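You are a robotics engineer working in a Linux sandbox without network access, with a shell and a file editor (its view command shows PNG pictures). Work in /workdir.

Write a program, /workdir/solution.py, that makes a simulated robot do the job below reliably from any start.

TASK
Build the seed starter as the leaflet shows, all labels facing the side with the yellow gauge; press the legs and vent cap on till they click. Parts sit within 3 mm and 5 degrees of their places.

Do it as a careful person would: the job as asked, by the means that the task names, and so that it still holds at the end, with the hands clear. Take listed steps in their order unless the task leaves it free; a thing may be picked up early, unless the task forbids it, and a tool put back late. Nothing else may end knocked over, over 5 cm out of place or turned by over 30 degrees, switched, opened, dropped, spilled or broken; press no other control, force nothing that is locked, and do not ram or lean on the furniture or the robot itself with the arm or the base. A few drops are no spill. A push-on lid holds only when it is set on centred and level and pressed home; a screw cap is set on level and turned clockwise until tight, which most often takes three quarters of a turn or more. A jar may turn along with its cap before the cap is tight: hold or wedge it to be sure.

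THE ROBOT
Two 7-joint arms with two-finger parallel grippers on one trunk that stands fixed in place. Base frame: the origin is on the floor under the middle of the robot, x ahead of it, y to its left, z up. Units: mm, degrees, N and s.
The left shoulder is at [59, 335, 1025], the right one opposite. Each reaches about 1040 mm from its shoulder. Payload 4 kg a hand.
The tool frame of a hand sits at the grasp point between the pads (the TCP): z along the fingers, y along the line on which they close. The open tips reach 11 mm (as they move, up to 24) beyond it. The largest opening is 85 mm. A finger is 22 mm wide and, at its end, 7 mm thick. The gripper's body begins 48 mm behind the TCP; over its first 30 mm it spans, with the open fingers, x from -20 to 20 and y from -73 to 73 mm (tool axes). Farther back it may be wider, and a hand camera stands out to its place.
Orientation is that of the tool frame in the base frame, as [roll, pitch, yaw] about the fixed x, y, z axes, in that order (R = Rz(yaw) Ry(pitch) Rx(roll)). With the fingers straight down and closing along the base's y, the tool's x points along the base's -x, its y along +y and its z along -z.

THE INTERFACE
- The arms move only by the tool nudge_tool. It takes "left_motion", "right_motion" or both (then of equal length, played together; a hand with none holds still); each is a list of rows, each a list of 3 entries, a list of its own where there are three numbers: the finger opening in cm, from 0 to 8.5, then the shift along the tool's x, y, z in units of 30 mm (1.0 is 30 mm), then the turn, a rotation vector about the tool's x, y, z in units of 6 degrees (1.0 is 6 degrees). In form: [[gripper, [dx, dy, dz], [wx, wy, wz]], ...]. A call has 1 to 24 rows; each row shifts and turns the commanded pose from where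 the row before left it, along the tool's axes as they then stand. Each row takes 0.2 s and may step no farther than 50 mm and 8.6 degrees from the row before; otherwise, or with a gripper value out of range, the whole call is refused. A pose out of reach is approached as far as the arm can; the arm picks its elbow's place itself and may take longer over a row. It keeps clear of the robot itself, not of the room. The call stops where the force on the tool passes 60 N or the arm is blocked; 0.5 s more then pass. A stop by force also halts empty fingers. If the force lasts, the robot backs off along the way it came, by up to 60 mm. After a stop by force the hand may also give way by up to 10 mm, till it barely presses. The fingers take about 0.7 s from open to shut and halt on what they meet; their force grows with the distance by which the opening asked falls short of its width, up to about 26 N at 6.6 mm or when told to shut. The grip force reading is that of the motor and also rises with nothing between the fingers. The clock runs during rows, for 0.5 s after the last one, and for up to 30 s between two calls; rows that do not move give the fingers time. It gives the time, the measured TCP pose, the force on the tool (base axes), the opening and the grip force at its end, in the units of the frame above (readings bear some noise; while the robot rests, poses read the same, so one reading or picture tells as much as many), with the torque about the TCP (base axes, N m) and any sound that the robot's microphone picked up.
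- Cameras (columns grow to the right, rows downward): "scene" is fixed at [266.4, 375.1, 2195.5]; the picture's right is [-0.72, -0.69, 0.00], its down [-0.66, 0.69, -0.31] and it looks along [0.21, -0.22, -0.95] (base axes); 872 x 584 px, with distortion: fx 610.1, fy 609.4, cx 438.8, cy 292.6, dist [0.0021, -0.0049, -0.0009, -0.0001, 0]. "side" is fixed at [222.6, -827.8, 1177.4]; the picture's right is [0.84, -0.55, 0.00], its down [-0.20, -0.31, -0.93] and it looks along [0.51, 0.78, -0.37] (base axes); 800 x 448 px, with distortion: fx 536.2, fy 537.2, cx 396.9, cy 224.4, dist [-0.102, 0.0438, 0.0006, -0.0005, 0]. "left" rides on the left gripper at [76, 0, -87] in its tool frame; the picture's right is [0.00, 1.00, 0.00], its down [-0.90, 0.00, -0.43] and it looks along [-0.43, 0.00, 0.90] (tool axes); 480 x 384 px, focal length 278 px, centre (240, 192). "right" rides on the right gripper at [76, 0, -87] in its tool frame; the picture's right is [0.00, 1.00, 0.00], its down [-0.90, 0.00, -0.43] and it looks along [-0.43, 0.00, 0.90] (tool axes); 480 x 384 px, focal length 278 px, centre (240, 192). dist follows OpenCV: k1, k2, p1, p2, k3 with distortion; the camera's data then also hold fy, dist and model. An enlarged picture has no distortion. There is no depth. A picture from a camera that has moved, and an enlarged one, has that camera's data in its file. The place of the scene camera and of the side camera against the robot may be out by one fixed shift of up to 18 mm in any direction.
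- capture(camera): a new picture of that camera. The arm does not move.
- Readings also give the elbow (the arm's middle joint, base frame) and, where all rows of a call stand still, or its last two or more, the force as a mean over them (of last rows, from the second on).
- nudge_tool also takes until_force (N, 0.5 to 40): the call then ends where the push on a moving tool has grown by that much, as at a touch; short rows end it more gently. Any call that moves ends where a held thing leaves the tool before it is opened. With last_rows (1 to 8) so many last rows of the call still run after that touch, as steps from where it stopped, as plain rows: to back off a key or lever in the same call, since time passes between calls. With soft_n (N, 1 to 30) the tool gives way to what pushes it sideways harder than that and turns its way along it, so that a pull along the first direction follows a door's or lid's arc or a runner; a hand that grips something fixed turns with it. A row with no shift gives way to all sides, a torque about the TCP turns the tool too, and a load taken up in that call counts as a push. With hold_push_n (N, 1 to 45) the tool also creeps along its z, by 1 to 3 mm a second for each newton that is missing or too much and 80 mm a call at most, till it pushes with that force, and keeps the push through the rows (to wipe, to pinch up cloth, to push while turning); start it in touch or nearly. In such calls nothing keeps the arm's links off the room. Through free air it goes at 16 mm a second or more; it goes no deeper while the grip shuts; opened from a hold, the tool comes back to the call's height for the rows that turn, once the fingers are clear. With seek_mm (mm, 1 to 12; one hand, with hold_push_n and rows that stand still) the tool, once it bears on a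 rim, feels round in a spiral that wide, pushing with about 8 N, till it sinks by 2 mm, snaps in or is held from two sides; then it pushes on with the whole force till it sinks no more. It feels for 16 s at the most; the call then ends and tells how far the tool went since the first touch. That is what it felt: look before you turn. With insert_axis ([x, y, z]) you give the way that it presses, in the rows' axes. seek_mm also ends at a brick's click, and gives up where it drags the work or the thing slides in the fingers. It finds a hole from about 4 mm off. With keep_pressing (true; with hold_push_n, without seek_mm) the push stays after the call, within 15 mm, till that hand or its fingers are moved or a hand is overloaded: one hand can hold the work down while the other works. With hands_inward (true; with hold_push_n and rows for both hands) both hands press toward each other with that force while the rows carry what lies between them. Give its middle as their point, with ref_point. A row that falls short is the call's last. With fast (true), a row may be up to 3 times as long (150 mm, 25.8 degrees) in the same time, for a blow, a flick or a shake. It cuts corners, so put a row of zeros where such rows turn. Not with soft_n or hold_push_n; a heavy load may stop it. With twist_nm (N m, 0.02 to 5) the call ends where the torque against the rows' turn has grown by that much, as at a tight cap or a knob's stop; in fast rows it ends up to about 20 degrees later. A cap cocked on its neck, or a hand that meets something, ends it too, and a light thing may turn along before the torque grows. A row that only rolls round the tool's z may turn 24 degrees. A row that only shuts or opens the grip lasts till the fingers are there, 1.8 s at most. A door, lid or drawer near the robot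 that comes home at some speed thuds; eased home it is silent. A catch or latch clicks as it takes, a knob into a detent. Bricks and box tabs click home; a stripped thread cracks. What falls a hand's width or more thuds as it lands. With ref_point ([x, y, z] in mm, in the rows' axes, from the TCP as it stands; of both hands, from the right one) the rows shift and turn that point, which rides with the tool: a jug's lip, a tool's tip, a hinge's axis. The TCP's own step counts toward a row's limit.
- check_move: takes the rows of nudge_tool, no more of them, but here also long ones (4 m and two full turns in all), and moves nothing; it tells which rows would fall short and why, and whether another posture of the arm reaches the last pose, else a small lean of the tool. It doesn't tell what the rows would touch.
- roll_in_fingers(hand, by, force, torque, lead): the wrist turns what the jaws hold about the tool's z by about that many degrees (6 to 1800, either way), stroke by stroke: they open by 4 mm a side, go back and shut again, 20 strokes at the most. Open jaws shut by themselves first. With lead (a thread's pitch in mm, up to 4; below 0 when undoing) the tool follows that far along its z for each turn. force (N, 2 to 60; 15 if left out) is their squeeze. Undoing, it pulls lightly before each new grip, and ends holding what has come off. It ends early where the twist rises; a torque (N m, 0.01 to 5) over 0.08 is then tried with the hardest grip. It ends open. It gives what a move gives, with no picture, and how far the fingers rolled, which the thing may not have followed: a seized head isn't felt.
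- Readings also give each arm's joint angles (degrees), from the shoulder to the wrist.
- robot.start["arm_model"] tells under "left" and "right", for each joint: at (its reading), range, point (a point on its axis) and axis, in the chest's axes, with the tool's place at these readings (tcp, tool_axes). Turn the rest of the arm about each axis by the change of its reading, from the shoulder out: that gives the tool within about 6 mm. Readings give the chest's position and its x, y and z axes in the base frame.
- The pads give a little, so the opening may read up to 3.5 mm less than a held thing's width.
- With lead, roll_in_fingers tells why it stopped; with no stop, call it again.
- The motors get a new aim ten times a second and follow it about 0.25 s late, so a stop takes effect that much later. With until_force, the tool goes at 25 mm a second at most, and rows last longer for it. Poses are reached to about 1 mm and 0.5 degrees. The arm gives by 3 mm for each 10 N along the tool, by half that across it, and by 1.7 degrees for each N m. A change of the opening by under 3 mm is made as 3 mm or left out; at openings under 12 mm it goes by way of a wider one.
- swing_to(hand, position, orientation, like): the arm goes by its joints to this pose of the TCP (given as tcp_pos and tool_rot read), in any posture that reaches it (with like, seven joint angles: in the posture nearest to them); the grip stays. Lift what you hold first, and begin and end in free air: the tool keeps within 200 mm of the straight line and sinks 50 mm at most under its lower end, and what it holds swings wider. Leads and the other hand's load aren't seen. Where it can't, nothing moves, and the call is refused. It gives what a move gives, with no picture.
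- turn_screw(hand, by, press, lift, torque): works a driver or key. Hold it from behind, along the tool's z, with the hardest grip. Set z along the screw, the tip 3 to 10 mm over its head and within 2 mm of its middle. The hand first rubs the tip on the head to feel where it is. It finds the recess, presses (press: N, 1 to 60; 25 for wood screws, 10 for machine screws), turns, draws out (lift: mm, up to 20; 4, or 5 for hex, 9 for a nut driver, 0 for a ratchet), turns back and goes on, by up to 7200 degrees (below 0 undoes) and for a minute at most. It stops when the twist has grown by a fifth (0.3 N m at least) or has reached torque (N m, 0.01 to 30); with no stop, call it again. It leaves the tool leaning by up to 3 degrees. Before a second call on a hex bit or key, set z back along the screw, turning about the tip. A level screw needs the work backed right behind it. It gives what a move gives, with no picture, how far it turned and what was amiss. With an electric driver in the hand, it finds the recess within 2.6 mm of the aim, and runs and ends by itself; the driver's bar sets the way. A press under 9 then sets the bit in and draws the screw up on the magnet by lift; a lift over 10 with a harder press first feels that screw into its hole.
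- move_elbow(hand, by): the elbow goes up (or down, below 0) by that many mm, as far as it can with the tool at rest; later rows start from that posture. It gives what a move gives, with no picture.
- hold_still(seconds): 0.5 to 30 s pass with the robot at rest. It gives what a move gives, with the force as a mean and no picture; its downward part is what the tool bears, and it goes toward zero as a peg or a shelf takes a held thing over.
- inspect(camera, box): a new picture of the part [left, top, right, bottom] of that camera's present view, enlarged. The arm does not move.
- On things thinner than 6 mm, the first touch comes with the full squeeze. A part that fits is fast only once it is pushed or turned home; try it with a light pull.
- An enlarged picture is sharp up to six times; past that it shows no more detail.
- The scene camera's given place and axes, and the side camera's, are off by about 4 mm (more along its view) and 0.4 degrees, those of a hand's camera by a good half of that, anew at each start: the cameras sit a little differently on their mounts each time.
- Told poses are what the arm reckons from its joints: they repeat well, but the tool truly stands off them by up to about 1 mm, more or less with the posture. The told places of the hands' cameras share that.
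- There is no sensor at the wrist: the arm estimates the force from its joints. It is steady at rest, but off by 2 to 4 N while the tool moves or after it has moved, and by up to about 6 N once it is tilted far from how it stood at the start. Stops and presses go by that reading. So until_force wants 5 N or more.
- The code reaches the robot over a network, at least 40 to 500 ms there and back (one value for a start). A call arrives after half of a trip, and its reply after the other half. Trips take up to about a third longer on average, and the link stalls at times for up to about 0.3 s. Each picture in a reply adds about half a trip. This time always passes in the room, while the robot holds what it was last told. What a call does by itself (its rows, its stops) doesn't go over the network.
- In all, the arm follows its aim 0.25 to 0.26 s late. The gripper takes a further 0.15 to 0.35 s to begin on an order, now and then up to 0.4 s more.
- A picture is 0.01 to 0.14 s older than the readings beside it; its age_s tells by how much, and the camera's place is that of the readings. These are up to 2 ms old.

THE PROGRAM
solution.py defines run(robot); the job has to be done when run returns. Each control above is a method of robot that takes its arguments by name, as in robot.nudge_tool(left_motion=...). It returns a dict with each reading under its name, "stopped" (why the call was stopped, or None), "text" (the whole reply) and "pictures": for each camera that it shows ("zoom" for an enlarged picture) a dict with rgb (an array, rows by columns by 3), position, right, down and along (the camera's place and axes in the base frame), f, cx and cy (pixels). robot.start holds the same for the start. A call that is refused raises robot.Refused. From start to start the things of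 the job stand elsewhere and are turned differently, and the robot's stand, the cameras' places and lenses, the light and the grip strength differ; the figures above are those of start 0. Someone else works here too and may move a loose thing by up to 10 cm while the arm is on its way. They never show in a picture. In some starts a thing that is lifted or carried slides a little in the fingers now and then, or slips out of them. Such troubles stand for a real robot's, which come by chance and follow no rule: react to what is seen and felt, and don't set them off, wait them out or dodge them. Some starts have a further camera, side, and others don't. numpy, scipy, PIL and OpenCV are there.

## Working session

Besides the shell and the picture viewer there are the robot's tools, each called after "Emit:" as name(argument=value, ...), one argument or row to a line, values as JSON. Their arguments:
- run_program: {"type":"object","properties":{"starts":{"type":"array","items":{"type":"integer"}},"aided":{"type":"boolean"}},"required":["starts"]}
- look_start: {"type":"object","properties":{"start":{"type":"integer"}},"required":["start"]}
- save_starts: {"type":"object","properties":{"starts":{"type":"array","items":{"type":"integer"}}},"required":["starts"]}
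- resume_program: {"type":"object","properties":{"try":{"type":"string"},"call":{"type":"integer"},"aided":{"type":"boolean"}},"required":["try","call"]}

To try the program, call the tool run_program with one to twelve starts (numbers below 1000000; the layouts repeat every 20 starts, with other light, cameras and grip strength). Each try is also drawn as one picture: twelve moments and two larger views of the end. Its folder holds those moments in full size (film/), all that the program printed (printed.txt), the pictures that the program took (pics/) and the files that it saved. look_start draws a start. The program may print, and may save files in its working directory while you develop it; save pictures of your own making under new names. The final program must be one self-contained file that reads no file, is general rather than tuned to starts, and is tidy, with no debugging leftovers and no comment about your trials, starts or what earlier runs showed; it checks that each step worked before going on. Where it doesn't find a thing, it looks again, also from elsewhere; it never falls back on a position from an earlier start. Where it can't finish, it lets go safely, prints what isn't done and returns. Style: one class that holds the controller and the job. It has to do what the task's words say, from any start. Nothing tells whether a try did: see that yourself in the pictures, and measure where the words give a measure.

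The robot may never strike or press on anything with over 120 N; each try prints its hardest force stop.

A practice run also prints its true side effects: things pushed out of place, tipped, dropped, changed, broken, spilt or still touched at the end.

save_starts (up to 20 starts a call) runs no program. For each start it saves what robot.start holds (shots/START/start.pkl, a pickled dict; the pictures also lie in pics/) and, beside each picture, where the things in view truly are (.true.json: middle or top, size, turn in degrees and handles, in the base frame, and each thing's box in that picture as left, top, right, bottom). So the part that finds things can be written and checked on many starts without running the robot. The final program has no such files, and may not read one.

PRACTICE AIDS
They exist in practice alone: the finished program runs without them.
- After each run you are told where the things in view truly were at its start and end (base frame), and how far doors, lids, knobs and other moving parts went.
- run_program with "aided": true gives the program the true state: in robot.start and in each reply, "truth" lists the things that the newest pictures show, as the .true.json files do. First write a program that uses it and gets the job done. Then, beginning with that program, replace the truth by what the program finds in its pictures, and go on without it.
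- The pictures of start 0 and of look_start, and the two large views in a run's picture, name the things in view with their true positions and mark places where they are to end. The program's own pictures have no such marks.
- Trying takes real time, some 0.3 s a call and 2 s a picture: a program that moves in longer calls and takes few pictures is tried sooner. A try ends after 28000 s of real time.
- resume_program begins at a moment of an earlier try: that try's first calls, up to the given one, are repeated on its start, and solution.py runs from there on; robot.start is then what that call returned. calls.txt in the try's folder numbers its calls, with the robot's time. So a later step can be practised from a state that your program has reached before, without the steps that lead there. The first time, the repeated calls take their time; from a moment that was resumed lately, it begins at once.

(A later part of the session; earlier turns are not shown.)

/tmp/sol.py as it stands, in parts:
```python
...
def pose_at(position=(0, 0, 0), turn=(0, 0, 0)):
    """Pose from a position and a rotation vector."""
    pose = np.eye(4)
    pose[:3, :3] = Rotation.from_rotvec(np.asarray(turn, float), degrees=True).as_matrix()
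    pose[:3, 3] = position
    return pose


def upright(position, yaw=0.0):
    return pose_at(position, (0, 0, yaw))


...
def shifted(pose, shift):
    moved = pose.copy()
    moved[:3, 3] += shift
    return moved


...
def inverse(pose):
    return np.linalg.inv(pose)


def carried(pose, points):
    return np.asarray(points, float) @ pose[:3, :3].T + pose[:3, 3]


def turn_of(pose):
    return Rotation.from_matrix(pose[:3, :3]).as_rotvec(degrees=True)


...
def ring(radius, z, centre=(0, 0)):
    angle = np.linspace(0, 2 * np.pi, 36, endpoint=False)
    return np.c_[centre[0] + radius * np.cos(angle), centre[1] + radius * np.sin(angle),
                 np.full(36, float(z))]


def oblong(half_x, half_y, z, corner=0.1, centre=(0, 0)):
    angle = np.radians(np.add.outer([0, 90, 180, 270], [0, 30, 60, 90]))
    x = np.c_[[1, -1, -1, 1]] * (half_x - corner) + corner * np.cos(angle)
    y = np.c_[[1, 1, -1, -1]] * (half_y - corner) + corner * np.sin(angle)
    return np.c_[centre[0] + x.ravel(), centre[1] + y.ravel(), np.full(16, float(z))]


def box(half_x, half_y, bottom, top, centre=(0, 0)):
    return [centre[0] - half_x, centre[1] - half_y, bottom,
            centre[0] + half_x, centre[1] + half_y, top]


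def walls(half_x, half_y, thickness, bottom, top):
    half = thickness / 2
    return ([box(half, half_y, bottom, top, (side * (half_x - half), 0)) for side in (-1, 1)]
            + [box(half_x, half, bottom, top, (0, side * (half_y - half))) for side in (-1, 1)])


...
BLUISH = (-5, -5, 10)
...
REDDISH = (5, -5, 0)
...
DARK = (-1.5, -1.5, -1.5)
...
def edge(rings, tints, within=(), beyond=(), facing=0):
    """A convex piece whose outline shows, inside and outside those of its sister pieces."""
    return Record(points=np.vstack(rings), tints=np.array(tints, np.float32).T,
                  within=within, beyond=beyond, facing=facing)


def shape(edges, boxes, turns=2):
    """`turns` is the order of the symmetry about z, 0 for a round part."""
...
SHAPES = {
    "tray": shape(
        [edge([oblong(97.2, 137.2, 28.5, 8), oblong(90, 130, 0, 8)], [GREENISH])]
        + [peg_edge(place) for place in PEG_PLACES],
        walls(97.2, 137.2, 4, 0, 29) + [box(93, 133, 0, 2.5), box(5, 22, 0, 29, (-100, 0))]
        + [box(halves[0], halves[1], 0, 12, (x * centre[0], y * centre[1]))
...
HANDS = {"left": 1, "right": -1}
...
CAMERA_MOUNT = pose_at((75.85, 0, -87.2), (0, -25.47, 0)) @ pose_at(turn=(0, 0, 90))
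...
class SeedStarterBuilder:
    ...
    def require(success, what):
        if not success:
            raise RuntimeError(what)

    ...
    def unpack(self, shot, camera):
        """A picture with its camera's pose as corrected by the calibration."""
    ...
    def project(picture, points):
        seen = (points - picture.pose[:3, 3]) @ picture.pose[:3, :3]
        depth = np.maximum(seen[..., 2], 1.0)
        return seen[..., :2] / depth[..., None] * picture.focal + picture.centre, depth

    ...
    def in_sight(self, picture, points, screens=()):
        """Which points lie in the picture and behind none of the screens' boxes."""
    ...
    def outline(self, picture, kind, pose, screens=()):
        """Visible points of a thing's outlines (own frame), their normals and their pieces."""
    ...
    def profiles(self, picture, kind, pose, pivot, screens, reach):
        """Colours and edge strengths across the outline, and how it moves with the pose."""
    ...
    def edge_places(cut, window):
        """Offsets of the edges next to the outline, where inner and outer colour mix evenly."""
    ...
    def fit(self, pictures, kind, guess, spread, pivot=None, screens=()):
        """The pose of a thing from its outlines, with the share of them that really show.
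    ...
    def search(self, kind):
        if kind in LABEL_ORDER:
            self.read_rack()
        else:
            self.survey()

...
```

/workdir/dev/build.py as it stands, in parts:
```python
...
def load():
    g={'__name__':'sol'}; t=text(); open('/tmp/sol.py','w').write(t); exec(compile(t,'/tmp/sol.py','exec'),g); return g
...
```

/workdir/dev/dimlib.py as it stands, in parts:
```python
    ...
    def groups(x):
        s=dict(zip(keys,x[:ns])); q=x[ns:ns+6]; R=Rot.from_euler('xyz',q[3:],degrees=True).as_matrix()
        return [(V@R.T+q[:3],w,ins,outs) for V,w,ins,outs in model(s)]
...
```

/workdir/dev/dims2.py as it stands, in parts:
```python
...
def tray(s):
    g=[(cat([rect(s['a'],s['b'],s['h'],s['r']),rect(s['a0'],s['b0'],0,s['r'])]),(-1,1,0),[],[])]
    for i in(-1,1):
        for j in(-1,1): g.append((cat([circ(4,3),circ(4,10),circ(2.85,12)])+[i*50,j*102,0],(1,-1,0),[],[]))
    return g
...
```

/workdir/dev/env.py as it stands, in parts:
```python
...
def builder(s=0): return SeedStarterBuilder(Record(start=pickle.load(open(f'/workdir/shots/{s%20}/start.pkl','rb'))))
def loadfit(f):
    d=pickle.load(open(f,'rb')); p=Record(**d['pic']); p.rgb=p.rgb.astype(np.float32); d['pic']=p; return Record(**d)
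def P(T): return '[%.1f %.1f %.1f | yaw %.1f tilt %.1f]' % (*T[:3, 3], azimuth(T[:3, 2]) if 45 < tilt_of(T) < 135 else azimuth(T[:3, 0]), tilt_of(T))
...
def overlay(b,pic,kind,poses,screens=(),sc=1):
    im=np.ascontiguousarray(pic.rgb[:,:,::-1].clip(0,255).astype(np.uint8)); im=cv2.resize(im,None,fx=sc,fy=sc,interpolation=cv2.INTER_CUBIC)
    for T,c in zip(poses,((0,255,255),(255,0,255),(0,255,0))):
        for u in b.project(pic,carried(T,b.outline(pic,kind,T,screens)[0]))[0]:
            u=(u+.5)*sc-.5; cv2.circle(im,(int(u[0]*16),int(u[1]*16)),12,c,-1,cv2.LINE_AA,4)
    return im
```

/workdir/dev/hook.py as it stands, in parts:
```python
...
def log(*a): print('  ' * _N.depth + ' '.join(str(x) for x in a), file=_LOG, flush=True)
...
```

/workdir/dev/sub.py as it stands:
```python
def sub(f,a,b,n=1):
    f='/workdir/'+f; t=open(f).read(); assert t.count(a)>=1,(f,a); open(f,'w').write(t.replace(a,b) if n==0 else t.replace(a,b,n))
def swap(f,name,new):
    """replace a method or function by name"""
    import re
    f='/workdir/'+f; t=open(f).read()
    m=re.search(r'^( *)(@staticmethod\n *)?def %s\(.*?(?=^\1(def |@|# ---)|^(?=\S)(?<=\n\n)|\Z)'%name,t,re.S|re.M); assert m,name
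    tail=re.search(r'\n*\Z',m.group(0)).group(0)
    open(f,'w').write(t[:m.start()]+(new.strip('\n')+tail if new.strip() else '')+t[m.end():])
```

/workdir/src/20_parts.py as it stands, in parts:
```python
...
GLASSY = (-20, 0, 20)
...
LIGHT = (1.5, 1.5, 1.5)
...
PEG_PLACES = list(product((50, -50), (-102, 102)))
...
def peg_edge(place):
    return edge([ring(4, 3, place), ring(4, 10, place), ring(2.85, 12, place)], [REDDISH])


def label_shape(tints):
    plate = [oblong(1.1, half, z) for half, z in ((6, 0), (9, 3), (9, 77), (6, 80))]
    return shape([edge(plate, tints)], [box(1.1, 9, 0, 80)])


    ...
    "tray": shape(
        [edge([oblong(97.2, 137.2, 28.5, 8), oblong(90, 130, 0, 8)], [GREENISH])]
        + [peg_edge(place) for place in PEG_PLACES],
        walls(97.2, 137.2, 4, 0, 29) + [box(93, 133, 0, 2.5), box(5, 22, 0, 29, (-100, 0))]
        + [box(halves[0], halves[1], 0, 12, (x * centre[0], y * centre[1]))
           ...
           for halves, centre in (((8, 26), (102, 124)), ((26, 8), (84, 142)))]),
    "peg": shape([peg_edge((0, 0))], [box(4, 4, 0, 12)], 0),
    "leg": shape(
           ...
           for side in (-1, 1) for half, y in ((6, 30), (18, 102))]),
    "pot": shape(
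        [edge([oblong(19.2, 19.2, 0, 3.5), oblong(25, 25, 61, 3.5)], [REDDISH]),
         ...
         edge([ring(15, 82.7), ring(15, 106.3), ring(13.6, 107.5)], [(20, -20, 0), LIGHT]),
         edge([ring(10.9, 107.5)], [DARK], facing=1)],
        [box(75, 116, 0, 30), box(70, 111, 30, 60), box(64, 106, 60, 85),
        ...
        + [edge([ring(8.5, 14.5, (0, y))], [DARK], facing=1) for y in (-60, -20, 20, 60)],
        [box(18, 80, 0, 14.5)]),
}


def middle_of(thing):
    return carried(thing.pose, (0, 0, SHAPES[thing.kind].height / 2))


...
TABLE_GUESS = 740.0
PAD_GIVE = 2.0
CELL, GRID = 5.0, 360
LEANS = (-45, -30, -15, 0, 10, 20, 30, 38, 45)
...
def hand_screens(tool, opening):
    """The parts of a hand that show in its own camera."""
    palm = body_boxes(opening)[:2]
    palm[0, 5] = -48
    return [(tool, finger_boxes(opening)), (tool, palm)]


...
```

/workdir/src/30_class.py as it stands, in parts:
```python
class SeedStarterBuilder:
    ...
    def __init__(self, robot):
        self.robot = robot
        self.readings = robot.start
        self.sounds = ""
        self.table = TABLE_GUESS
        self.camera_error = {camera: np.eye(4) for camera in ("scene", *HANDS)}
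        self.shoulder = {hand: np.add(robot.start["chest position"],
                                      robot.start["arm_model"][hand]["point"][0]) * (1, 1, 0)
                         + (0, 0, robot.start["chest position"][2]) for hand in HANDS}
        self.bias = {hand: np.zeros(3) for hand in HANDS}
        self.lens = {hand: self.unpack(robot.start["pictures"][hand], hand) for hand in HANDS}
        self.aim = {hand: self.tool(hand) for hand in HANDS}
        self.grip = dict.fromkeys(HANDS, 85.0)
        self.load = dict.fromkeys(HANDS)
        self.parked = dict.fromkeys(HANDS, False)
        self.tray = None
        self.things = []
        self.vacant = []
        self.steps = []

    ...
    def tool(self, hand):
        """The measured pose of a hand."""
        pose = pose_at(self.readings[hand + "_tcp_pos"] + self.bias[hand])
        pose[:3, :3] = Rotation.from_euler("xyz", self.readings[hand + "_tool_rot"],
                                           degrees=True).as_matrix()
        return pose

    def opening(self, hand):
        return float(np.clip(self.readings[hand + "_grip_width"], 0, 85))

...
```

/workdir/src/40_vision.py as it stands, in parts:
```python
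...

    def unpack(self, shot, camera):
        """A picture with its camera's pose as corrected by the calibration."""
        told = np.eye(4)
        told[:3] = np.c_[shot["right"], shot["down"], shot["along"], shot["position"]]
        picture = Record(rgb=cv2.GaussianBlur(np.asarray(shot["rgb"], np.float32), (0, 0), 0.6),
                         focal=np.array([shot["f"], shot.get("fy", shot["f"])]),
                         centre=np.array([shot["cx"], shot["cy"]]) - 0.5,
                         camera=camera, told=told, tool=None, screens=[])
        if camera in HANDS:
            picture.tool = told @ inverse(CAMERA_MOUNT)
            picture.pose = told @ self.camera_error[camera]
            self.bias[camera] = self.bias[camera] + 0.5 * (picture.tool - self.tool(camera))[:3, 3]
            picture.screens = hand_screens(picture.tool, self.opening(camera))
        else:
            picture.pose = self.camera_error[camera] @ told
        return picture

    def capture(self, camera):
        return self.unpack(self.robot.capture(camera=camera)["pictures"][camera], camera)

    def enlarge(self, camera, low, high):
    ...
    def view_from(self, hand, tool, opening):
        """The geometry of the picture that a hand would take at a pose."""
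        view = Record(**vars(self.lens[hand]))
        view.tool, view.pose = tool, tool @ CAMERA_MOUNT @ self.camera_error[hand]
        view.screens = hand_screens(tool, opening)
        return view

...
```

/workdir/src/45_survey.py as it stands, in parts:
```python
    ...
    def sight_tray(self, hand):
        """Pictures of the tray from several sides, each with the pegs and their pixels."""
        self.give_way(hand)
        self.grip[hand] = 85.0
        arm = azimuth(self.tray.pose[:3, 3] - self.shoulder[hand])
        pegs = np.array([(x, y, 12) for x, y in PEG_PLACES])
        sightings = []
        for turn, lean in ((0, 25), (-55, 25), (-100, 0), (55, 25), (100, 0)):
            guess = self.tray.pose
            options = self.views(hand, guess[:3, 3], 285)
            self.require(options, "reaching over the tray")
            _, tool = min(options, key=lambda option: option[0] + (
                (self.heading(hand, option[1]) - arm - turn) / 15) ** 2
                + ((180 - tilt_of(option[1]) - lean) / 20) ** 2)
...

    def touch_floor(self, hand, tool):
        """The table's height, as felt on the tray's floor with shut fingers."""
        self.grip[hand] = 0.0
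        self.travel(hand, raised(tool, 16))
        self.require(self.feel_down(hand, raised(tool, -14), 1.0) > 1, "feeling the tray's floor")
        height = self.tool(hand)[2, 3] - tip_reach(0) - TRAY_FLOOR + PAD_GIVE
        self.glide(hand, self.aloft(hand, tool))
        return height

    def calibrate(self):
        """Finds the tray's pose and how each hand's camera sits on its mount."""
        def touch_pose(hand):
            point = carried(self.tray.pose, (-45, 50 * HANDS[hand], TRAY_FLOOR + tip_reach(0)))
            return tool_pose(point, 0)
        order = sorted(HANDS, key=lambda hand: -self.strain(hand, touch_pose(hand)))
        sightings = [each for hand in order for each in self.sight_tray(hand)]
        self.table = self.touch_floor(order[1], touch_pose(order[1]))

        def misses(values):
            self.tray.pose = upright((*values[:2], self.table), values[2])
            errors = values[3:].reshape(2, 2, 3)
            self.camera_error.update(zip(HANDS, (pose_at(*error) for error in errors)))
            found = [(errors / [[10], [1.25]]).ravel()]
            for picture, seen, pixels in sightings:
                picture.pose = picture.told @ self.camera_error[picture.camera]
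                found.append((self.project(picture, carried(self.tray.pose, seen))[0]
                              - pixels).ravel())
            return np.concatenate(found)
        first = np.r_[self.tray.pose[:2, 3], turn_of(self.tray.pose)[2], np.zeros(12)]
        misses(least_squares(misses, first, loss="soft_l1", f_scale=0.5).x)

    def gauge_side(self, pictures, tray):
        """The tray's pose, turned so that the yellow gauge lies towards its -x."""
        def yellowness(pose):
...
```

View /tmp/m.png

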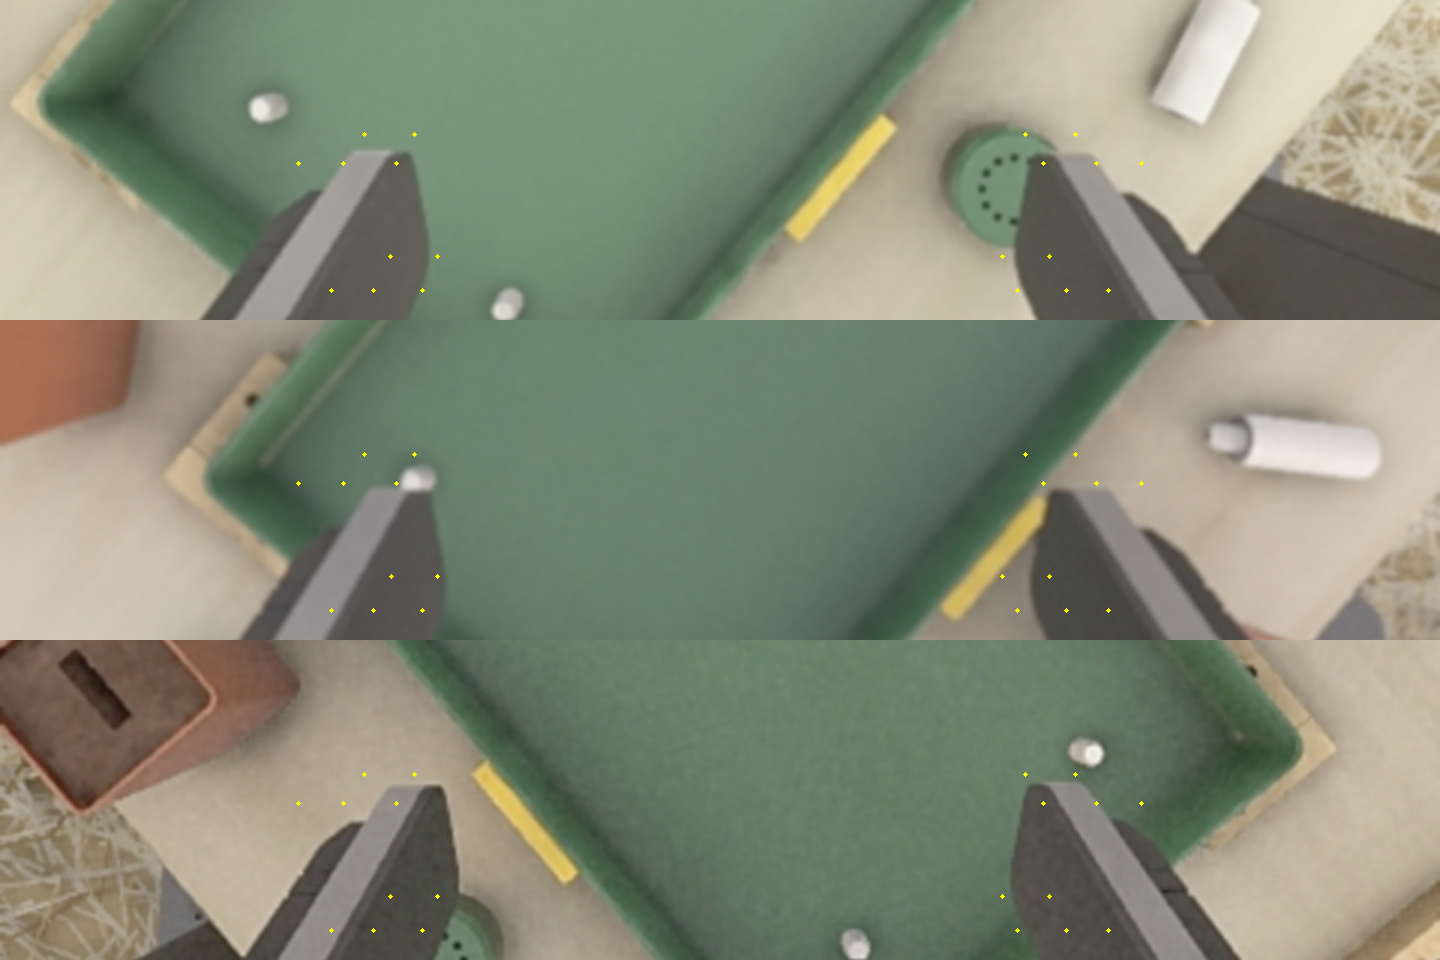

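```bash
cd /workdir && cat > /tmp/t.py <<'E'
import sys; sys.path.insert(0,'dev')
from env import *
sets=[]
for s in range(20):
    for h in HANDS:
        b=builder(s); ps=[b.unpack(pickle.load(open(f'data/s{s}/{n}_{h}.pkl','rb')),h) for n in('tray','top')]
        for p in ps: p.pose=CAMERA_MOUNT; p.screens=[]; p.rgb=p.rgb
        sets.append(ps)
def mk(tip,hx,tx,cut,gap,th):
    return shape([edge([oblong(w,th/2,z,centre=(0,side*(gap+th/2))) for w,z in((tx,tip),(hx,tip-cut),(hx,tip-37))],[DARK,REDDISH,BLUISH]) for side in(-1,1)],[box(12,4,-40,tip-12,(0,side*(gap+th+2))) for side in(-1,1)])
v=np.array([10.6,11,7,8,42.65,7.])
for it in range(4):
    SHAPES['pads']=mk(*v); scr=[(np.eye(4),SHAPES['pads'].boxes)]
    fits=[b.fit(ps,'pads',np.eye(4),(2.5,2.5,2.5,.2,.2,.4),np.eye(4),scr) for ps in sets]
    T=np.array([f[0][:3,3] for f in fits]); print(v,'score',np.mean([f[1] for f in fits]).round(2),min(f[1] for f in fits),'mean',T.mean(0),'sd',T.std(0),np.std([turn_of(f[0]) for f in fits],0))
    obs=[]
    for ps,(pose,sc) in zip(sets,fits):
        for p in ps:
            pts,nrm,pc=b.outline(p,'pads',pose,scr); cut=b.profiles(p,'pads',pose,np.eye(4),scr,1.5); off,w=b.edge_places(cut,3)
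            px=b.project(p,carried(pose,pts))[0]+nrm*off[:,None]; k=w>.5; obs.append((p,pose,px[k],pc[k]))
    def res(u):
        S=mk(*u[:6]); out=[]
        for (p,pose,px,pc) in obs:
            for n in(0,1):
                q=b.project(p,carried(shifted(pose,-T.mean(0)*(1,0,1)*0+u[6:]*(1,0,1)),S.edges[n].points))[0]
                from scipy.spatial import ConvexHull
                E=ConvexHull(q).equations; out.append((px[pc==n]@E[:,:2].T+E[:,2]).max(1))
        return np.r_[np.concatenate(out),(u[6:]+T.mean(0))*100,(u[:6]-v)*.5]
    r=least_squares(res,np.r_[v,0,0,0],loss='soft_l1',f_scale=.3,diff_step=1e-3,max_nfev=8); v=r.x[:6]; print(' rms',np.median(abs(r.fun)))
cv2.imwrite('/tmp/m.png',np.vstack([overlay(b,sets[k][0],'pads',[fits[k][0]],scr,3)[570:930] for k in(0,4)]))
print(T[[0,1,2,3,4,5,6,7]].round(1).tolist())
E
time python /tmp/t.py
```

```text
[10.6  11.    7.    8.   42.65  7.  ] score 0.81 0.6275303643724697 mean [0.23 0.14 0.91] sd [1.72 1.51 2.26] [0.06 0.04 0.18]
 rms 0.23395710350789045
[10.97 11.16  8.3   4.24 43.16  6.76] score 0.91 0.8009259259259259 mean [-0.67  0.12  0.89] sd [1.75 1.47 2.36] [0.06 0.04 0.11]
 rms 0.1394057889523026
[10.85 11.17  8.39  3.94 42.84  6.44] score 0.91 0.7400793650793651 mean [-0.04  0.12  0.14] sd [1.75 1.45 2.34] [0.06 0.04 0.11]
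 rms 0.14243106754744872
[10.86 11.18  8.34  3.94 42.77  6.41] score 0.91 0.7152466367713004 mean [ 0.09  0.12 -0.04] sd [1.74 1.45 2.33] [0.06 0.04 0.11]
 rms 0.14484323358169604
[[-1.3, 2.7, -3.2], [-1.0, 2.0, -1.8], [2.0, -1.2, 1.4], [-2.0, -0.5, 2.3], [0.8, 0.2, -2.4], [2.7, 1.8, -1.1], [0.0, 0.2, -0.7], [-0.8, 1.3, 0.2]]
real	0m8.883s
user	0m15.893s
sys	0m0.216s
```

View /tmp/m.png

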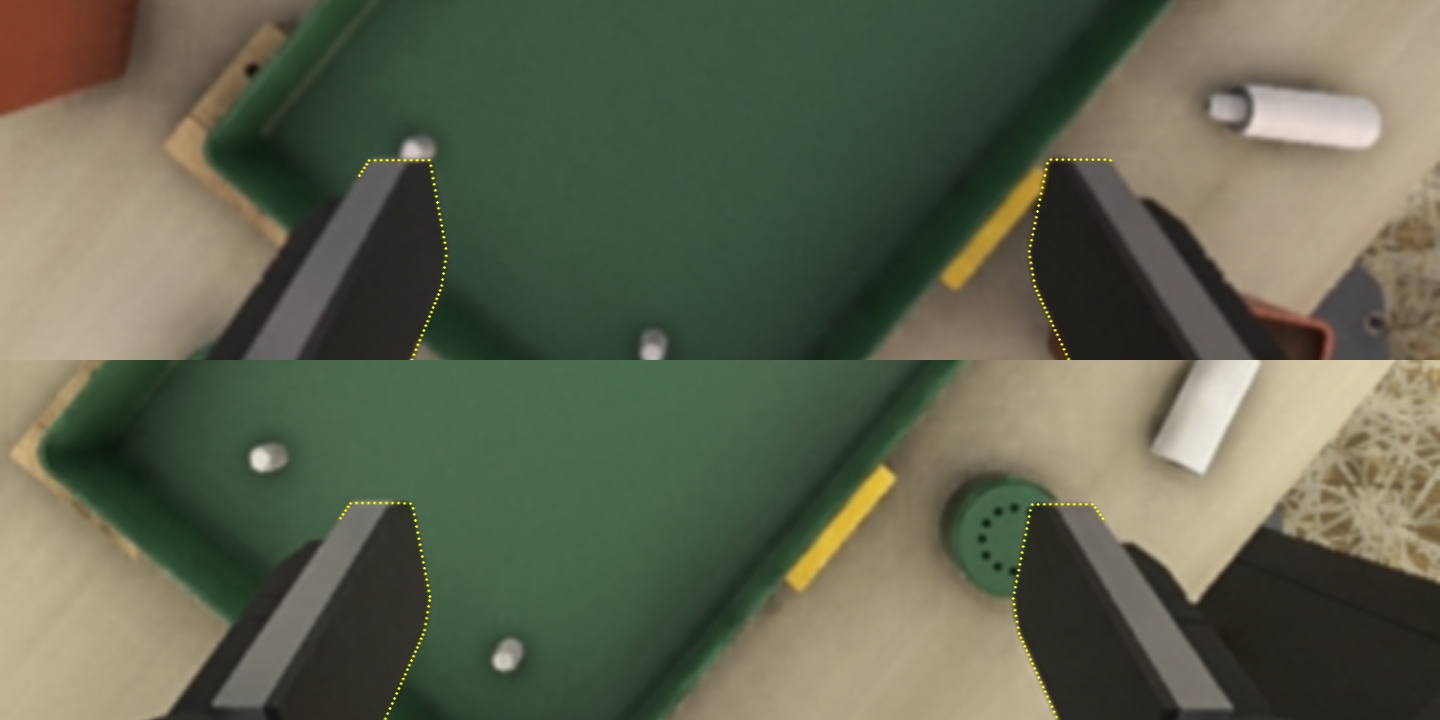

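```bash
cd /workdir && python - <<'E'
import sys; sys.path.insert(0,'dev')
from sub import *
sub('src/20_parts.py',"((6, 0), (9, 3), (9, 77), (6, 80))","((2.5, 0), (9, 10), (9, 77), (6, 80))")
sub('src/20_parts.py','''    "pot": shape(''','''    "pins": shape([edge([ring(2.4, 10, place)], 2 * np.array([LIGHT])) for place in PEG_PLACES],
                  [box(54, 106, 0, 10)]),
    "pot": shape(''')
sub('src/20_parts.py','''        [box(18, 80, 0, 14.5)]),
''','''        [box(18, 80, 0, 14.5)]),
    # The wide open pads in the tool's frame; the boxes are the fingers behind them.
    "pads": shape(
        [edge([oblong(half, 3.2, z, centre=(0, y))
               for half, z in ((8.3, 10.9), (11.2, 6.9), (11.2, -26))], [DARK, REDDISH, BLUISH])
         for y in (-46, 46)], [box(12, 4, -40, -1, (0, y)) for y in (-51, 51)]),
''')
swap('src/45_survey.py','touch_floor','''
    def sight_pads(self, pictures):
        """The view that a hand's camera has of its own pads, with points on them and their pixels."""
        views = [Record(**{**vars(picture), "pose": CAMERA_MOUNT, "told": CAMERA_MOUNT,
                           "screens": [(np.eye(4), SHAPES["pads"].boxes)]}) for picture in pictures]
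        pose, score = self.fit(views, "pads", np.eye(4), (2.5, 2.5, 2.5, 0.2, 0.2, 0.4), np.eye(4))
        self.require(score > 0.4, "seeing the fingers")
        points = np.array(list(product((-10, 10), (-43, 43), [7])))
        return views[0], points, self.project(views[0], carried(pose, points))[0]
''')
swap('src/45_survey.py','calibrate','''
    def calibrate(self):
        """Finds the tray's pose, the table's height and how each hand's camera sits."""
        trays = {hand: self.sight_tray(hand) for hand in HANDS}
        pads = [self.sight_pads([each[0] for each in trays[hand]]) for hand in HANDS]

        def miss(picture, points, pixels):
            picture.pose = picture.told @ self.camera_error[picture.camera]
            return self.project(picture, points)[0] - pixels

        def misses(values):
            self.table = values[2]
            self.tray.pose = upright(values[:3], values[3])
            errors = values[4:].reshape(2, 2, 3)
            self.camera_error.update(zip(HANDS, (pose_at(*error) for error in errors)))
            found = [errors / [[2.3], [0.25]]] + [miss(*each) / 0.4 for each in pads]
            for picture, pegs, pixels in trays["left"] + trays["right"]:
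                # The arm's own error shifts a whole picture, which tells less than its shape.
                off = miss(picture, carried(self.tray.pose, pegs), pixels)
                found.append((off - 0.7 * off.mean(0)) / 0.5)
            return np.concatenate([each.ravel() for each in found])
        first = np.r_[self.tray.pose[:3, 3], turn_of(self.tray.pose)[2], np.zeros(12)]
        misses(least_squares(misses, first, loss="soft_l1").x)
''')
sub('src/20_parts.py',"PAD_GIVE = 2.0\n","")
E
cat > /tmp/t.py <<'E'
import sys; sys.path.insert(0,'dev')
from env import *
pegs=np.array([(x,y,12) for x,y in PEG_PLACES])
for r in ('015_start0','015_start1','015_start2','015_start3','012_start6'):
    s=int(r.split('start')[1]); b=builder(s); S={h:[] for h in HANDS}
    for k in range(2,21,2):
        d=loadfit(f'runs/{r}/f{k:03d}.pkl'); seen=pegs[b.in_sight(d.pic,carried(d.pose,pegs))]
        S[d.pic.camera].append((d.pic,seen,b.project(d.pic,carried(d.pose,seen))[0]))
    b.tray=Record(pose=upright(d.pose[:3,3],turn_of(d.pose)[2])); b.sight_tray=lambda h:S[h]
    b.calibrate()
    print(s,P(b.tray.pose),{k:(v[:3,3].round(1).tolist(),turn_of(v).round(2).tolist()) for k,v in b.camera_error.items() if k!='scene'})
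    for h in HANDS:
        print('   ',h,[ (b.fit([p],'tray',b.tray.pose,(2,2,5,.4,.4,1))[0]-b.tray.pose)[:3,3].round(1).tolist() for p,_,_ in S[h]])
E
python /tmp/t.py
```

```text
0 [714.9 19.1 742.0 | yaw -0.1 tilt 0.0] {'left': ([-3.1, -2.4, 2.4], [0.02, 0.2, 0.06]), 'right': ([-1.5, -1.8, 1.1], [-0.09, -0.22, 0.01])}
    left [[-0.4, 0.6, 0.2], [-0.7, 0.4, 0.3], [-0.9, 0.2, 0.1], [-0.6, 0.9, 0.2], [-0.6, 1.1, -0.3]]
    right [[0.6, -1.3, -0.1], [1.3, -0.9, 0.6], [1.6, -0.5, 0.9], [0.2, -0.7, -0.0], [0.2, -0.8, 0.0]]
1 [614.5 -30.8 742.0 | yaw 0.1 tilt 0.0] {'left': ([0.9, 2.3, -0.1], [-0.08, 0.18, 0.04]), 'right': ([0.7, -0.5, -3.3], [0.16, -0.13, -0.08])}
    left [[-0.7, 0.6, 0.4], [-0.9, 0.6, 0.2], [-0.5, 0.4, 0.4], [-0.8, 0.8, 0.5], [-0.8, 0.2, 1.0]]
    right [[0.5, 0.1, -0.5], [0.9, -0.4, -0.3], [0.6, -0.5, 0.1], [0.2, 0.2, -0.6], [0.4, -0.5, -0.5]]
2 [515.7 120.7 741.7 | yaw 0.1 tilt 0.0] {'left': ([-0.2, -0.8, 2.8], [-0.28, -0.06, -0.14]), 'right': ([-1.9, 2.1, 1.9], [0.1, 0.03, -0.03])}
    left [[0.7, -0.4, 0.4], [1.0, -0.7, 0.5], [0.9, 0.1, 0.7], [0.9, -0.7, 0.0], [1.1, -1.2, 0.9]]
    right [[-0.4, 0.9, -1.0], [-0.9, 0.4, -0.1], [-1.1, 0.5, -0.0], [-1.0, 0.5, -0.2], [-0.8, 0.6, -0.2]]
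3 [664.7 69.5 741.5 | yaw -0.0 tilt 0.0] {'left': ([-0.1, 0.1, 0.7], [0.21, -0.0, 0.06]), 'right': ([-1.2, -0.5, -0.8], [0.13, -0.0, 0.18])}
    left [[-0.5, 0.1, 0.1], [-0.3, -0.1, 0.1], [0.0, 0.1, 0.4], [-0.5, -0.1, -0.1], [-0.2, -0.4, 1.5]]
    right [[0.3, 0.3, -0.1], [0.5, -0.1, 0.1], [0.4, 0.1, -0.3], [-0.0, -0.3, -0.9], [0.4, 0.0, 0.1]]
6 [614.2 70.4 741.2 | yaw 0.0 tilt 0.0] {'left': ([-0.0, 2.7, 0.1], [-0.04, 0.01, 0.11]), 'right': ([0.6, 0.4, -1.2], [-0.02, 0.06, 0.01])}
    left [[-0.5, 0.5, 0.1], [-0.3, 0.3, 1.1], [-0.3, 0.4, 1.4], [-0.3, 0.4, -0.1], [-0.1, -0.7, 1.7]]
    right [[0.1, 0.7, -0.3], [0.3, -0.0, -0.6], [0.4, -0.3, -0.3], [-0.0, 0.3, -0.5], [-0.1, -0.1, -0.7]]
```

```bash
cd /workdir && python - <<'E'
import sys; sys.path.insert(0,'dev')
from sub import *
sub('src/30_class.py','pose_at(self.readings[hand + "_tcp_pos"] + self.bias[hand])','pose_at(self.readings[hand + "_tcp_pos"])')
swap('src/30_class.py','unpack','''
    def unpack(self, shot, camera):
        """A picture with its camera's pose as corrected by the calibration."""
        told = np.eye(4)
        told[:3] = np.c_[shot["right"], shot["down"], shot["along"], shot["position"]]
        picture = Record(rgb=cv2.GaussianBlur(np.asarray(shot["rgb"], np.float32), (0, 0), 0.6),
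                         focal=np.array([shot["f"], shot.get("fy", shot["f"])]),
                         centre=np.array([shot["cx"], shot["cy"]]) - 0.5,
                         camera=camera, told=told, screens=[])
        if camera in HANDS:
            # The readings and the pictures tell a hand's place with a steady offset between them.
            offset = (told @ inverse(CAMERA_MOUNT) - self.tool(camera))[:3, 3]
            self.offset[camera] = 0.7 * self.offset.get(camera, offset) + 0.3 * offset
            told[:3, 3] -= self.offset[camera]
            picture.pose = told @ self.camera_error[camera]
            picture.screens = hand_screens(told @ inverse(CAMERA_MOUNT), self.opening(camera))
        else:
            picture.pose = self.camera_error[camera] @ told
        return picture
''')
sub('src/30_class.py','self.bias = {hand: np.zeros(3) for hand in HANDS}','self.offset = {}')
sub('src/30_class.py','view.tool, view.pose = tool, tool @ CAMERA_MOUNT @ self.camera_error[hand]','view.pose = tool @ CAMERA_MOUNT @ self.camera_error[hand]')
sub('src/20_parts.py','ring(4, 3, place), ring(4, 10, place), ring(2.85, 12, place)','ring(4, 4.5, place), ring(4, 11.6, place), ring(2.85, 13.6, place)')
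sub('src/20_parts.py','oblong(97.2, 137.2, 28.5, 8), oblong(90, 130, 0, 8)','oblong(97.2, 137.2, 30, 8), oblong(90, 130, 1, 8)')
sub('src/20_parts.py','walls(97.2, 137.2, 4, 0, 29) + [box(93, 133, 0, 2.5), box(5, 22, 0, 29, (-100, 0))]','walls(97.2, 137.2, 4, 0, 30) + [box(93, 133, 0, 3), box(5, 22, 0, 30, (-100, 0))]')
sub('src/20_parts.py','[box(4, 4, 0, 12)], 0)','[box(4, 4, 0, 13)], 0)')
sub('src/45_survey.py','(x, y, 12) for','(x, y, 13.6) for')
E
cat > /tmp/t.py <<'E'
import sys; sys.path.insert(0,'dev')
from env import *
import re
# seated-deck pins and dome ambiguity on saved pictures
b=builder(0)
S0=SHAPES['dome']
S1=shape(S0.edges+[edge([oblong(60.3,102,81.3,5.4)],[GLASSY],beyond=[1],facing=1)],S0.boxes); SHAPES['dome2']=S1
for r in ('015_start0','015_start1','015_start2','015_start3'):
    L=open(f'runs/{r}/log.txt').read(); L=L[L.index('> install dome'):].split('> install cap')[0]
    n=0
    for f,k in re.findall(r'(f\d+) (deck|dome) ',L)[:15]:
        d=loadfit(f'runs/{r}/{f}.pkl')
        if k=='deck':
            pose,sc=b.fit([d.pic],'pins',d.guess,(2,2,.3,.2,.2,.7)); print(r,f,'pins %.2f'%sc,P(pose),'deck was',P(d.pose))
        elif d.pivot is not None and d.spread[0]>1.5:
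            o=[]
            for kk in('dome','dome2'):
                pose,sc=b.fit([d.pic],kk,d.guess,d.spread,d.pivot,d.screens); o.append('%.2f %.1f'%(sc,turn_of(inverse(d.pivot)@pose@inverse(d.guess)@d.pivot)[1]))
            print('   ',f,o,end='')
print()
E
python /tmp/t.py
```

```text
    f1015 ['0.70 -1.5', '0.71 -1.4']    f1016 ['0.65 -2.3', '0.69 -1.5']015_start0 f1017 pins 0.88 [713.9 21.1 786.1 | yaw -0.1 tilt 0.0] deck was [713.0 20.7 786.1 | yaw 0.3 tilt 0.0]
    f1021 ['0.84 -1.1', '0.81 -1.1']    f1022 ['0.77 -0.5', '0.73 -0.4']015_start0 f1023 pins 1.00 [714.2 21.0 785.8 | yaw -0.1 tilt 0.1] deck was [713.2 21.4 786.5 | yaw 0.0 tilt 0.2]
    f148 ['0.68 -0.1', '0.71 -0.2']    f149 ['0.68 -0.2', '0.72 -0.1']015_start1 f150 pins 1.00 [614.6 -28.6 784.5 | yaw 0.1 tilt 0.0] deck was [614.2 -30.6 784.7 | yaw 0.2 tilt 0.1]
    f154 ['0.71 -0.8', '0.72 0.1']    f155 ['0.71 -0.8', '0.73 0.1']015_start1 f156 pins 0.88 [615.2 -29.6 784.5 | yaw 0.2 tilt 0.0] deck was [612.2 -29.0 784.6 | yaw 0.3 tilt 0.0]
    f158 ['0.69 -1.4', '0.68 -0.7']    f159 ['0.69 -1.5', '0.68 -0.7']015_start1 f160 pins 1.00 [615.3 -29.4 784.6 | yaw 0.1 tilt 0.1] deck was [614.8 -27.7 784.6 | yaw -0.0 tilt 0.0]
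    f168 ['0.60 -8.6', '0.71 0.1']    f169 ['0.53 -8.1', '0.56 -8.1']015_start2 f170 pins 0.96 [516.9 119.1 784.3 | yaw 0.4 tilt 0.1] deck was [518.6 117.9 784.5 | yaw 0.3 tilt 0.0]
    f172 ['0.69 0.2', '0.74 0.1']    f173 ['0.67 -8.6', '0.73 0.1']015_start2 f174 pins 1.00 [516.9 118.7 784.5 | yaw 0.4 tilt 0.1] deck was [518.7 116.1 784.5 | yaw 0.3 tilt 0.0]
    f179 ['0.81 -0.7', '0.82 -0.7']    f180 ['0.81 -0.7', '0.82 -0.7']    f543 ['0.81 -0.2', '0.80 -0.1']    f544 ['0.80 -0.1', '0.80 -0.1']015_start3 f545 pins 1.00 [665.7 69.7 784.6 | yaw 0.3 tilt 0.0] deck was [665.6 69.4 784.8 | yaw 0.4 tilt 0.0]
    f547 ['0.79 0.1', '0.84 0.3']    f548 ['0.79 0.2', '0.83 0.3']015_start3 f549 pins 1.00 [665.3 69.8 784.6 | yaw 0.3 tilt 0.0] deck was [665.7 69.5 784.8 | yaw 0.4 tilt 0.0]
Traceback (most recent call last):
  File "<stdin>", line 4, in <module>
  File "/workdir/dev/sub.py", line 7, in swap
    m=re.search(r'^( *)(@staticmethod\n *)?def %s\(.*?(?=^\1(def |@|# ---)|^(?=\S)(?<=\n\n)|\Z)'%name,t,re.S|re.M); assert m,name
                                                                                                                           ^
AssertionError: unpack
```

```bash
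cd /workdir && python - <<'E'
import sys; sys.path.insert(0,'dev')
from sub import *
swap('src/40_vision.py','unpack','''
    def unpack(self, shot, camera):
        """A picture with its camera's pose as corrected by the calibration."""
        told = np.eye(4)
        told[:3] = np.c_[shot["right"], shot["down"], shot["along"], shot["position"]]
        picture = Record(rgb=cv2.GaussianBlur(np.asarray(shot["rgb"], np.float32), (0, 0), 0.6),
                         focal=np.array([shot["f"], shot.get("fy", shot["f"])]),
                         centre=np.array([shot["cx"], shot["cy"]]) - 0.5,
                         camera=camera, told=told, screens=[])
        if camera in HANDS:
            # The readings and the pictures tell a hand's place with a steady offset between them.
            offset = (told @ inverse(CAMERA_MOUNT) - self.tool(camera))[:3, 3]
            self.offset[camera] = 0.7 * self.offset.get(camera, offset) + 0.3 * offset
            told[:3, 3] -= self.offset[camera]
            picture.pose = told @ self.camera_error[camera]
            picture.screens = hand_screens(told @ inverse(CAMERA_MOUNT), self.opening(camera))
        else:
            picture.pose = self.camera_error[camera] @ told
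        return picture
''')
sub('src/30_class.py','self.bias = {hand: np.zeros(3) for hand in HANDS}','self.offset = {}')
sub('src/40_vision.py','view.tool, view.pose = tool, tool @ CAMERA_MOUNT @ self.camera_error[hand]','view.pose = tool @ CAMERA_MOUNT @ self.camera_error[hand]')
sub('src/20_parts.py','ring(4, 3, place), ring(4, 10, place), ring(2.85, 12, place)','ring(4, 4.5, place), ring(4, 11.6, place), ring(2.85, 13.6, place)')
sub('src/20_parts.py','oblong(97.2, 137.2, 28.5, 8), oblong(90, 130, 0, 8)','oblong(97.2, 137.2, 30, 8), oblong(90, 130, 1, 8)')
sub('src/20_parts.py','walls(97.2, 137.2, 4, 0, 29) + [box(93, 133, 0, 2.5), box(5, 22, 0, 29, (-100, 0))]','walls(97.2, 137.2, 4, 0, 30) + [box(93, 133, 0, 3), box(5, 22, 0, 30, (-100, 0))]')
sub('src/20_parts.py','[box(4, 4, 0, 12)], 0)','[box(4, 4, 0, 13)], 0)')
sub('src/45_survey.py','(x, y, 12) for','(x, y, 13.6) for')
sub('src/20_parts.py','''         edge([ring(10.9, 107.5)], [DARK], facing=1)],''','''         edge([ring(10.9, 107.5)], [DARK], facing=1),
         edge([oblong(60.3, 102, 81.3, 5.4)], [GLASSY], beyond=[1], facing=1)],''')
E
awk '/> install dome/{f=1} f{print}' runs/015_start3/log.txt | grep -vE "miss before|> feel" | cut -c1-130 | head -40;  awk '/> install deck/{f=1} /> install pot/{f=0} f{print}' runs/015_start2/log.txt | grep -vE "> feel" | cut -c1-130 | head -50
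```

```text
> install dome[664.7 69.4 790.3 | yaw 0.2 tilt 0.0] @697 t=1470
  > pick dome[867.5 409.5 740.2 | yaw 163.7 tilt 0.1] plan(left cost 0.6 lean 30 w 30 play 16 drop 0) ([665.5 69.2 790.3 | yaw 0.4
    f541 dome 0.69 [870.0 410.7 740.5 | yaw 162.9 tilt 0.1] d [2.5 1.1 0.3] [ 0.1 -0.  -0.8]
    < feel_down -0.34
      held w 29.2 F [ 3.9  0.4 -0.1]
  < pick plan(left cost 0.6 lean 30 w 30 play 16 drop 0)
  > lower_load left dome[664.7 69.4 790.3 | yaw 0.2 tilt 0.0] [0.0 0.0 0.0 | yaw 180.0 tilt 0.0] 0 @709 t=1496
    > check_load left @712 t=1503
      f542 dome 0.82 [666.2 68.6 867.1 | yaw -178.5 tilt 0.3] d [ 0.4 -0.2  0.6] [-0.1 -0.2  1. ]
      f543 dome 0.80 [666.2 68.6 867.1 | yaw -178.4 tilt 0.3] d [ 0.4 -0.2  0.6] [-0.1 -0.2  1.1]
      f544 dome 0.80 [666.1 68.6 867.2 | yaw -178.4 tilt 0.3] d [ 0.4 -0.2  0.7] [-0.1 -0.2  1.1]
    f545 deck 0.00 [665.6 69.4 784.8 | yaw 0.4 tilt 0.0] d [0.1 0.1 0. ] [ 0. -0.  0.]
    < feel_down 13.15
    > check_load left @719 t=1514
      f546 dome 0.79 [664.8 69.7 868.1 | yaw -179.2 tilt 0.3] d [-0.1 -0.2  0.1] [-0.   0.1  0.2]
      f547 dome 0.79 [664.8 69.7 868.1 | yaw -179.2 tilt 0.3] d [-0.1 -0.2  0.1] [-0.   0.1  0.2]
      f548 dome 0.79 [664.7 69.6 868.1 | yaw -179.1 tilt 0.4] d [-0.1 -0.1  0.1] [-0.1  0.2  0.4]
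    f549 deck 0.00 [665.7 69.5 784.8 | yaw 0.4 tilt 0.0] d [0.2 0.3 0. ] [ 0. -0.  0.]
    < feel_down 6.58
  < lower_load 1.58
  > check_seat left dome[665.8 69.6 791.8 | yaw -179.8 tilt 0.1] dome[664.7 69.4 790.3 | yaw 0.2 tilt 0.0] @726 t=1527
    f550 dome 0.92 [665.5 69.1 789.3 | yaw 178.6 tilt 0.4] d [-0.1  0.1 -1. ] [-0.3 -0.1 -1.8]
  < check_seat True
> install cap[664.7 69.4 886.3 | yaw 0.2 tilt 0.0] @728 t=1528
  > pick cap[847.0 21.2 740.8 | yaw 0.0 tilt 0.0] plan(left cost 3.4 lean 30 w 38 play 16 drop 0) <24> @728 t=1528
    f551 cap 1.00 [848.0 19.8 740.5 | yaw -0.3 tilt 0.0] d [ 0.9 -1.4 -0.3] [-0.  -0.  -0.3]
    < feel_down -0.16
      held w 37.6 F [ 1.2 -0.5  0.1]
  < pick plan(left cost 3.1 lean 30 w 38 play 16 drop 0)
  > lower_load left cap[664.7 69.4 886.3 | yaw 0.2 tilt 0.0] [0.0 0.0 0.0 | yaw 45.0 tilt 0.0] 0 @736 t=1543
    > check_load left @737 t=1547
      f552 cap 1.00 [595.4 71.8 889.1 | yaw 43.4 tilt 0.2] d [-0.   0.2 -1.1] [ 0. -0. -0.]
    f553 dome 0.94 [665.6 69.7 790.5 | yaw -0.4 tilt 0.3] d [0.5 0.2 0.2] [-0.2  0.2  0.9]
    < feel_down 8.33
  < lower_load 3.33
  > press left @741 t=1554
    HEARD snap @742
  < press True
    pressed [ 4.3 -0.9 -3.7] rot [-0.09 -0.6  -0.05] F [-1.   0.7  3.7] w 37.6
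  > check_seat left cap[669.9 68.4 885.8 | yaw 44.6 tilt 0.6] cap[664.7 69.4 886.3 | yaw 0.2 tilt 0.0] @744 t=1562
> install deck[515.8 120.8 784.5 | yaw 0.5 tilt 0.0] @185 t=480
  > pick deck[578.2 -187.7 743.2 | yaw 2.6 tilt 2.0] plan(right cost 0.0 lean 0 w 24 play 16 drop 0) ([515.7 120.1 784.5 | yaw 0.5
    f066 rack 0.89 [446.9 -163.2 737.8 | yaw -5.1 tilt 1.3] d [ 3.6  2.3 -1.1] [ 0.1  0.3 -1.7]
    f067 deck 0.75 [581.9 -188.4 753.7 | yaw 2.4 tilt 1.6] d [ 3.7 -0.8 10.5] [ 0.5  0.3 -0.3]
    < feel_down 0.61
      miss before [ 0.66 -0.74] after [-0.54  0.06] rot [ 0.27  0.   -0.07] F [ 1.4  1.  -0.1] w 40.0
      held w 23.2 F [ 1.4  0.2 -1.4]
  < pick plan(right cost 0.0 lean 0 w 24 play 16 drop 0)
  > lower_load right deck[515.8 120.8 784.5 | yaw 0.5 tilt 0.0] [0.0 0.0 0.0 | yaw 0.0 tilt 0.0] 0 @198 t=511
    > check_load right @199 t=515
      f068 deck 0.79 [517.0 120.6 809.9 | yaw 0.7 tilt 0.7] d [ 0.9 -1.3 -0.3] [-0.5  0.3  0.2]
      f069 deck 0.79 [517.0 120.6 809.9 | yaw 0.7 tilt 0.8] d [ 0.9 -1.3 -0.3] [-0.5  0.3  0.2]
      f070 deck 0.79 [517.0 120.6 809.9 | yaw 0.7 tilt 0.8] d [ 0.9 -1.3 -0.3] [-0.5  0.3  0.2]
    f071 leg 0.00 [566.1 17.5 744.5 | yaw 0.5 tilt 0.0] d [0. 0. 0.] [0. 0. 0.]
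    f072 leg 0.00 [565.0 221.8 744.5 | yaw 0.5 tilt 0.0] d [0. 0. 0.] [0. 0. 0.]
    f073 leg 0.00 [467.3 18.8 744.5 | yaw 0.5 tilt 0.0] d [0. 0. 0.] [0. 0. 0.]
    f074 leg 0.00 [464.4 222.2 744.5 | yaw 0.5 tilt 0.0] d [0. 0. 0.] [0. 0. 0.]
    < feel_down 13.35
      miss before [-0.26  0.58] after [0.44 0.78] rot [-0.76 -0.03 -0.26] F [0.  0.4 1.4] w 23.2
    > check_load right @207 t=525
      f075 deck 0.77 [515.3 120.9 809.9 | yaw 0.8 tilt 1.1] d [ 0.5  0.4 -0.1] [-0.4  1.   0.1]
      f076 deck 0.78 [515.3 120.9 810.0 | yaw 0.8 tilt 1.2] d [ 0.5  0.4 -0.1] [-0.4  1.1  0.1]
      f077 deck 0.78 [515.3 120.9 810.0 | yaw 0.8 tilt 1.2] d [ 0.5  0.4 -0.1] [-0.4  1.1  0.1]
    f078 leg 0.00 [566.1 17.5 744.5 | yaw 0.5 tilt 0.0] d [0. 0. 0.] [0. 0. 0.]
    f079 leg 0.00 [565.0 221.8 744.5 | yaw 0.5 tilt 0.0] d [0. 0. 0.] [0. 0. 0.]
    f080 leg 0.00 [467.3 18.8 744.5 | yaw 0.5 tilt 0.0] d [0. 0. 0.] [0. 0. 0.]
    f081 leg 0.00 [464.4 222.2 744.5 | yaw 0.5 tilt 0.0] d [0. 0. 0.] [0. 0. 0.]
    < feel_down 13.28
      miss before [-1.29  0.07] after [0.21 0.27] rot [-0.59 -0.2   0.02] F [0.8 0.3 0.9] w 23.2
    > check_load right @214 t=534
      f082 deck 0.84 [515.6 120.2 809.7 | yaw 0.3 tilt 0.7] d [-0.1 -0.1  0.1] [-0.2  1.1 -0.2]
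      f083 deck 0.83 [515.6 120.2 809.8 | yaw 0.3 tilt 0.8] d [-0.1 -0.1  0.2] [-0.2  1.2 -0.2]
      f084 deck 0.83 [515.6 120.2 809.8 | yaw 0.3 tilt 0.8] d [-0.1 -0.1  0.2] [-0.2  1.2 -0.2]
    f085 leg 0.00 [566.1 17.5 744.5 | yaw 0.5 tilt 0.0] d [0. 0. 0.] [0. 0. 0.]
    f086 leg 0.00 [565.0 221.8 744.5 | yaw 0.5 tilt 0.0] d [0. 0. 0.] [0. 0. 0.]
    f087 leg 0.00 [467.3 18.8 744.5 | yaw 0.5 tilt 0.0] d [0. 0. 0.] [0. 0. 0.]
    f088 leg 0.00 [464.4 222.2 744.5 | yaw 0.5 tilt 0.0] d [0. 0. 0.] [0. 0. 0.]
    < feel_down 3.83
      miss before [ 0.   -0.69] after [-0.4   1.11] rot [-0.41 -0.28  0.12] F [ 0.4  1.1 -0.3] w 23.2
  < lower_load -1.17
  > check_seat right deck[517.2 121.6 782.9 | yaw 0.6 tilt 0.2] deck[515.8 120.8 784.5 | yaw 0.5 tilt 0.0] @220 t=544
    f089 deck 0.76 [516.3 120.4 785.2 | yaw 0.7 tilt 0.3] d [0.7 0.4 0.7] [-0.2  0.3  0.3]
    f090 deck 0.76 [516.3 120.4 785.2 | yaw 0.7 tilt 0.4] d [0.7 0.4 0.7] [-0.2  0.3  0.3]
  < check_seat True
```

```bash
cd /workdir && cat > dev/t_press.py <<'E'
import re,sys,glob,numpy as np
for f in sorted(glob.glob(f'/workdir/runs/{sys.argv[1]}_start*/log.txt')):
    L=open(f).read().split('\n'); o=[]
    for i,l in enumerate(L):
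        if '> feel_down' in l: m=re.search(r'yaw (\S+) tilt (\S+)\]',l); yaw,tilt=map(float,m.groups())
        if 'pressed' in l:
            d=np.array(re.search(r'\[(.*?)\]',l).group(1).split(),float); h=np.radians(yaw)
            o.append('%d:%.1f/%.1f/%.1f'%(round(180-tilt),d[0]*np.cos(h)+d[1]*np.sin(h),-d[0]*np.sin(h)+d[1]*np.cos(h),d[2]))
    print(f.split('/')[-2],*o)
E
python dev/t_press.py 015; python dev/t_press.py 012
```

```text
015_start0 18:0.7/0.3/-1.3 30:3.0/0.6/-1.7 5:2.7/0.0/-4.6 19:1.3/-0.2/-1.3 29:5.5/-1.3/-9.8
015_start1 0:2.6/-0.1/-8.9 0:2.6/-0.3/-10.8 10:3.6/-0.4/-9.5 0:2.2/0.2/-13.9 0:0.9/0.5/-9.9
015_start2 1:0.2/0.3/-1.7 3:1.2/0.6/-2.3 1:2.8/0.3/-10.1 0:0.7/0.1/-4.7
015_start3 20:1.4/-1.0/-1.4 0:0.8/-0.3/-1.3 0:0.4/-0.4/-1.5 1:0.5/-0.1/-1.3 30:4.3/-0.9/-3.7
012_start6 9:0.9/-0.5/-1.0 0:0.1/0.6/-1.1 1:0.5/0.2/-1.2 1:0.1/-0.0/-1.3
```

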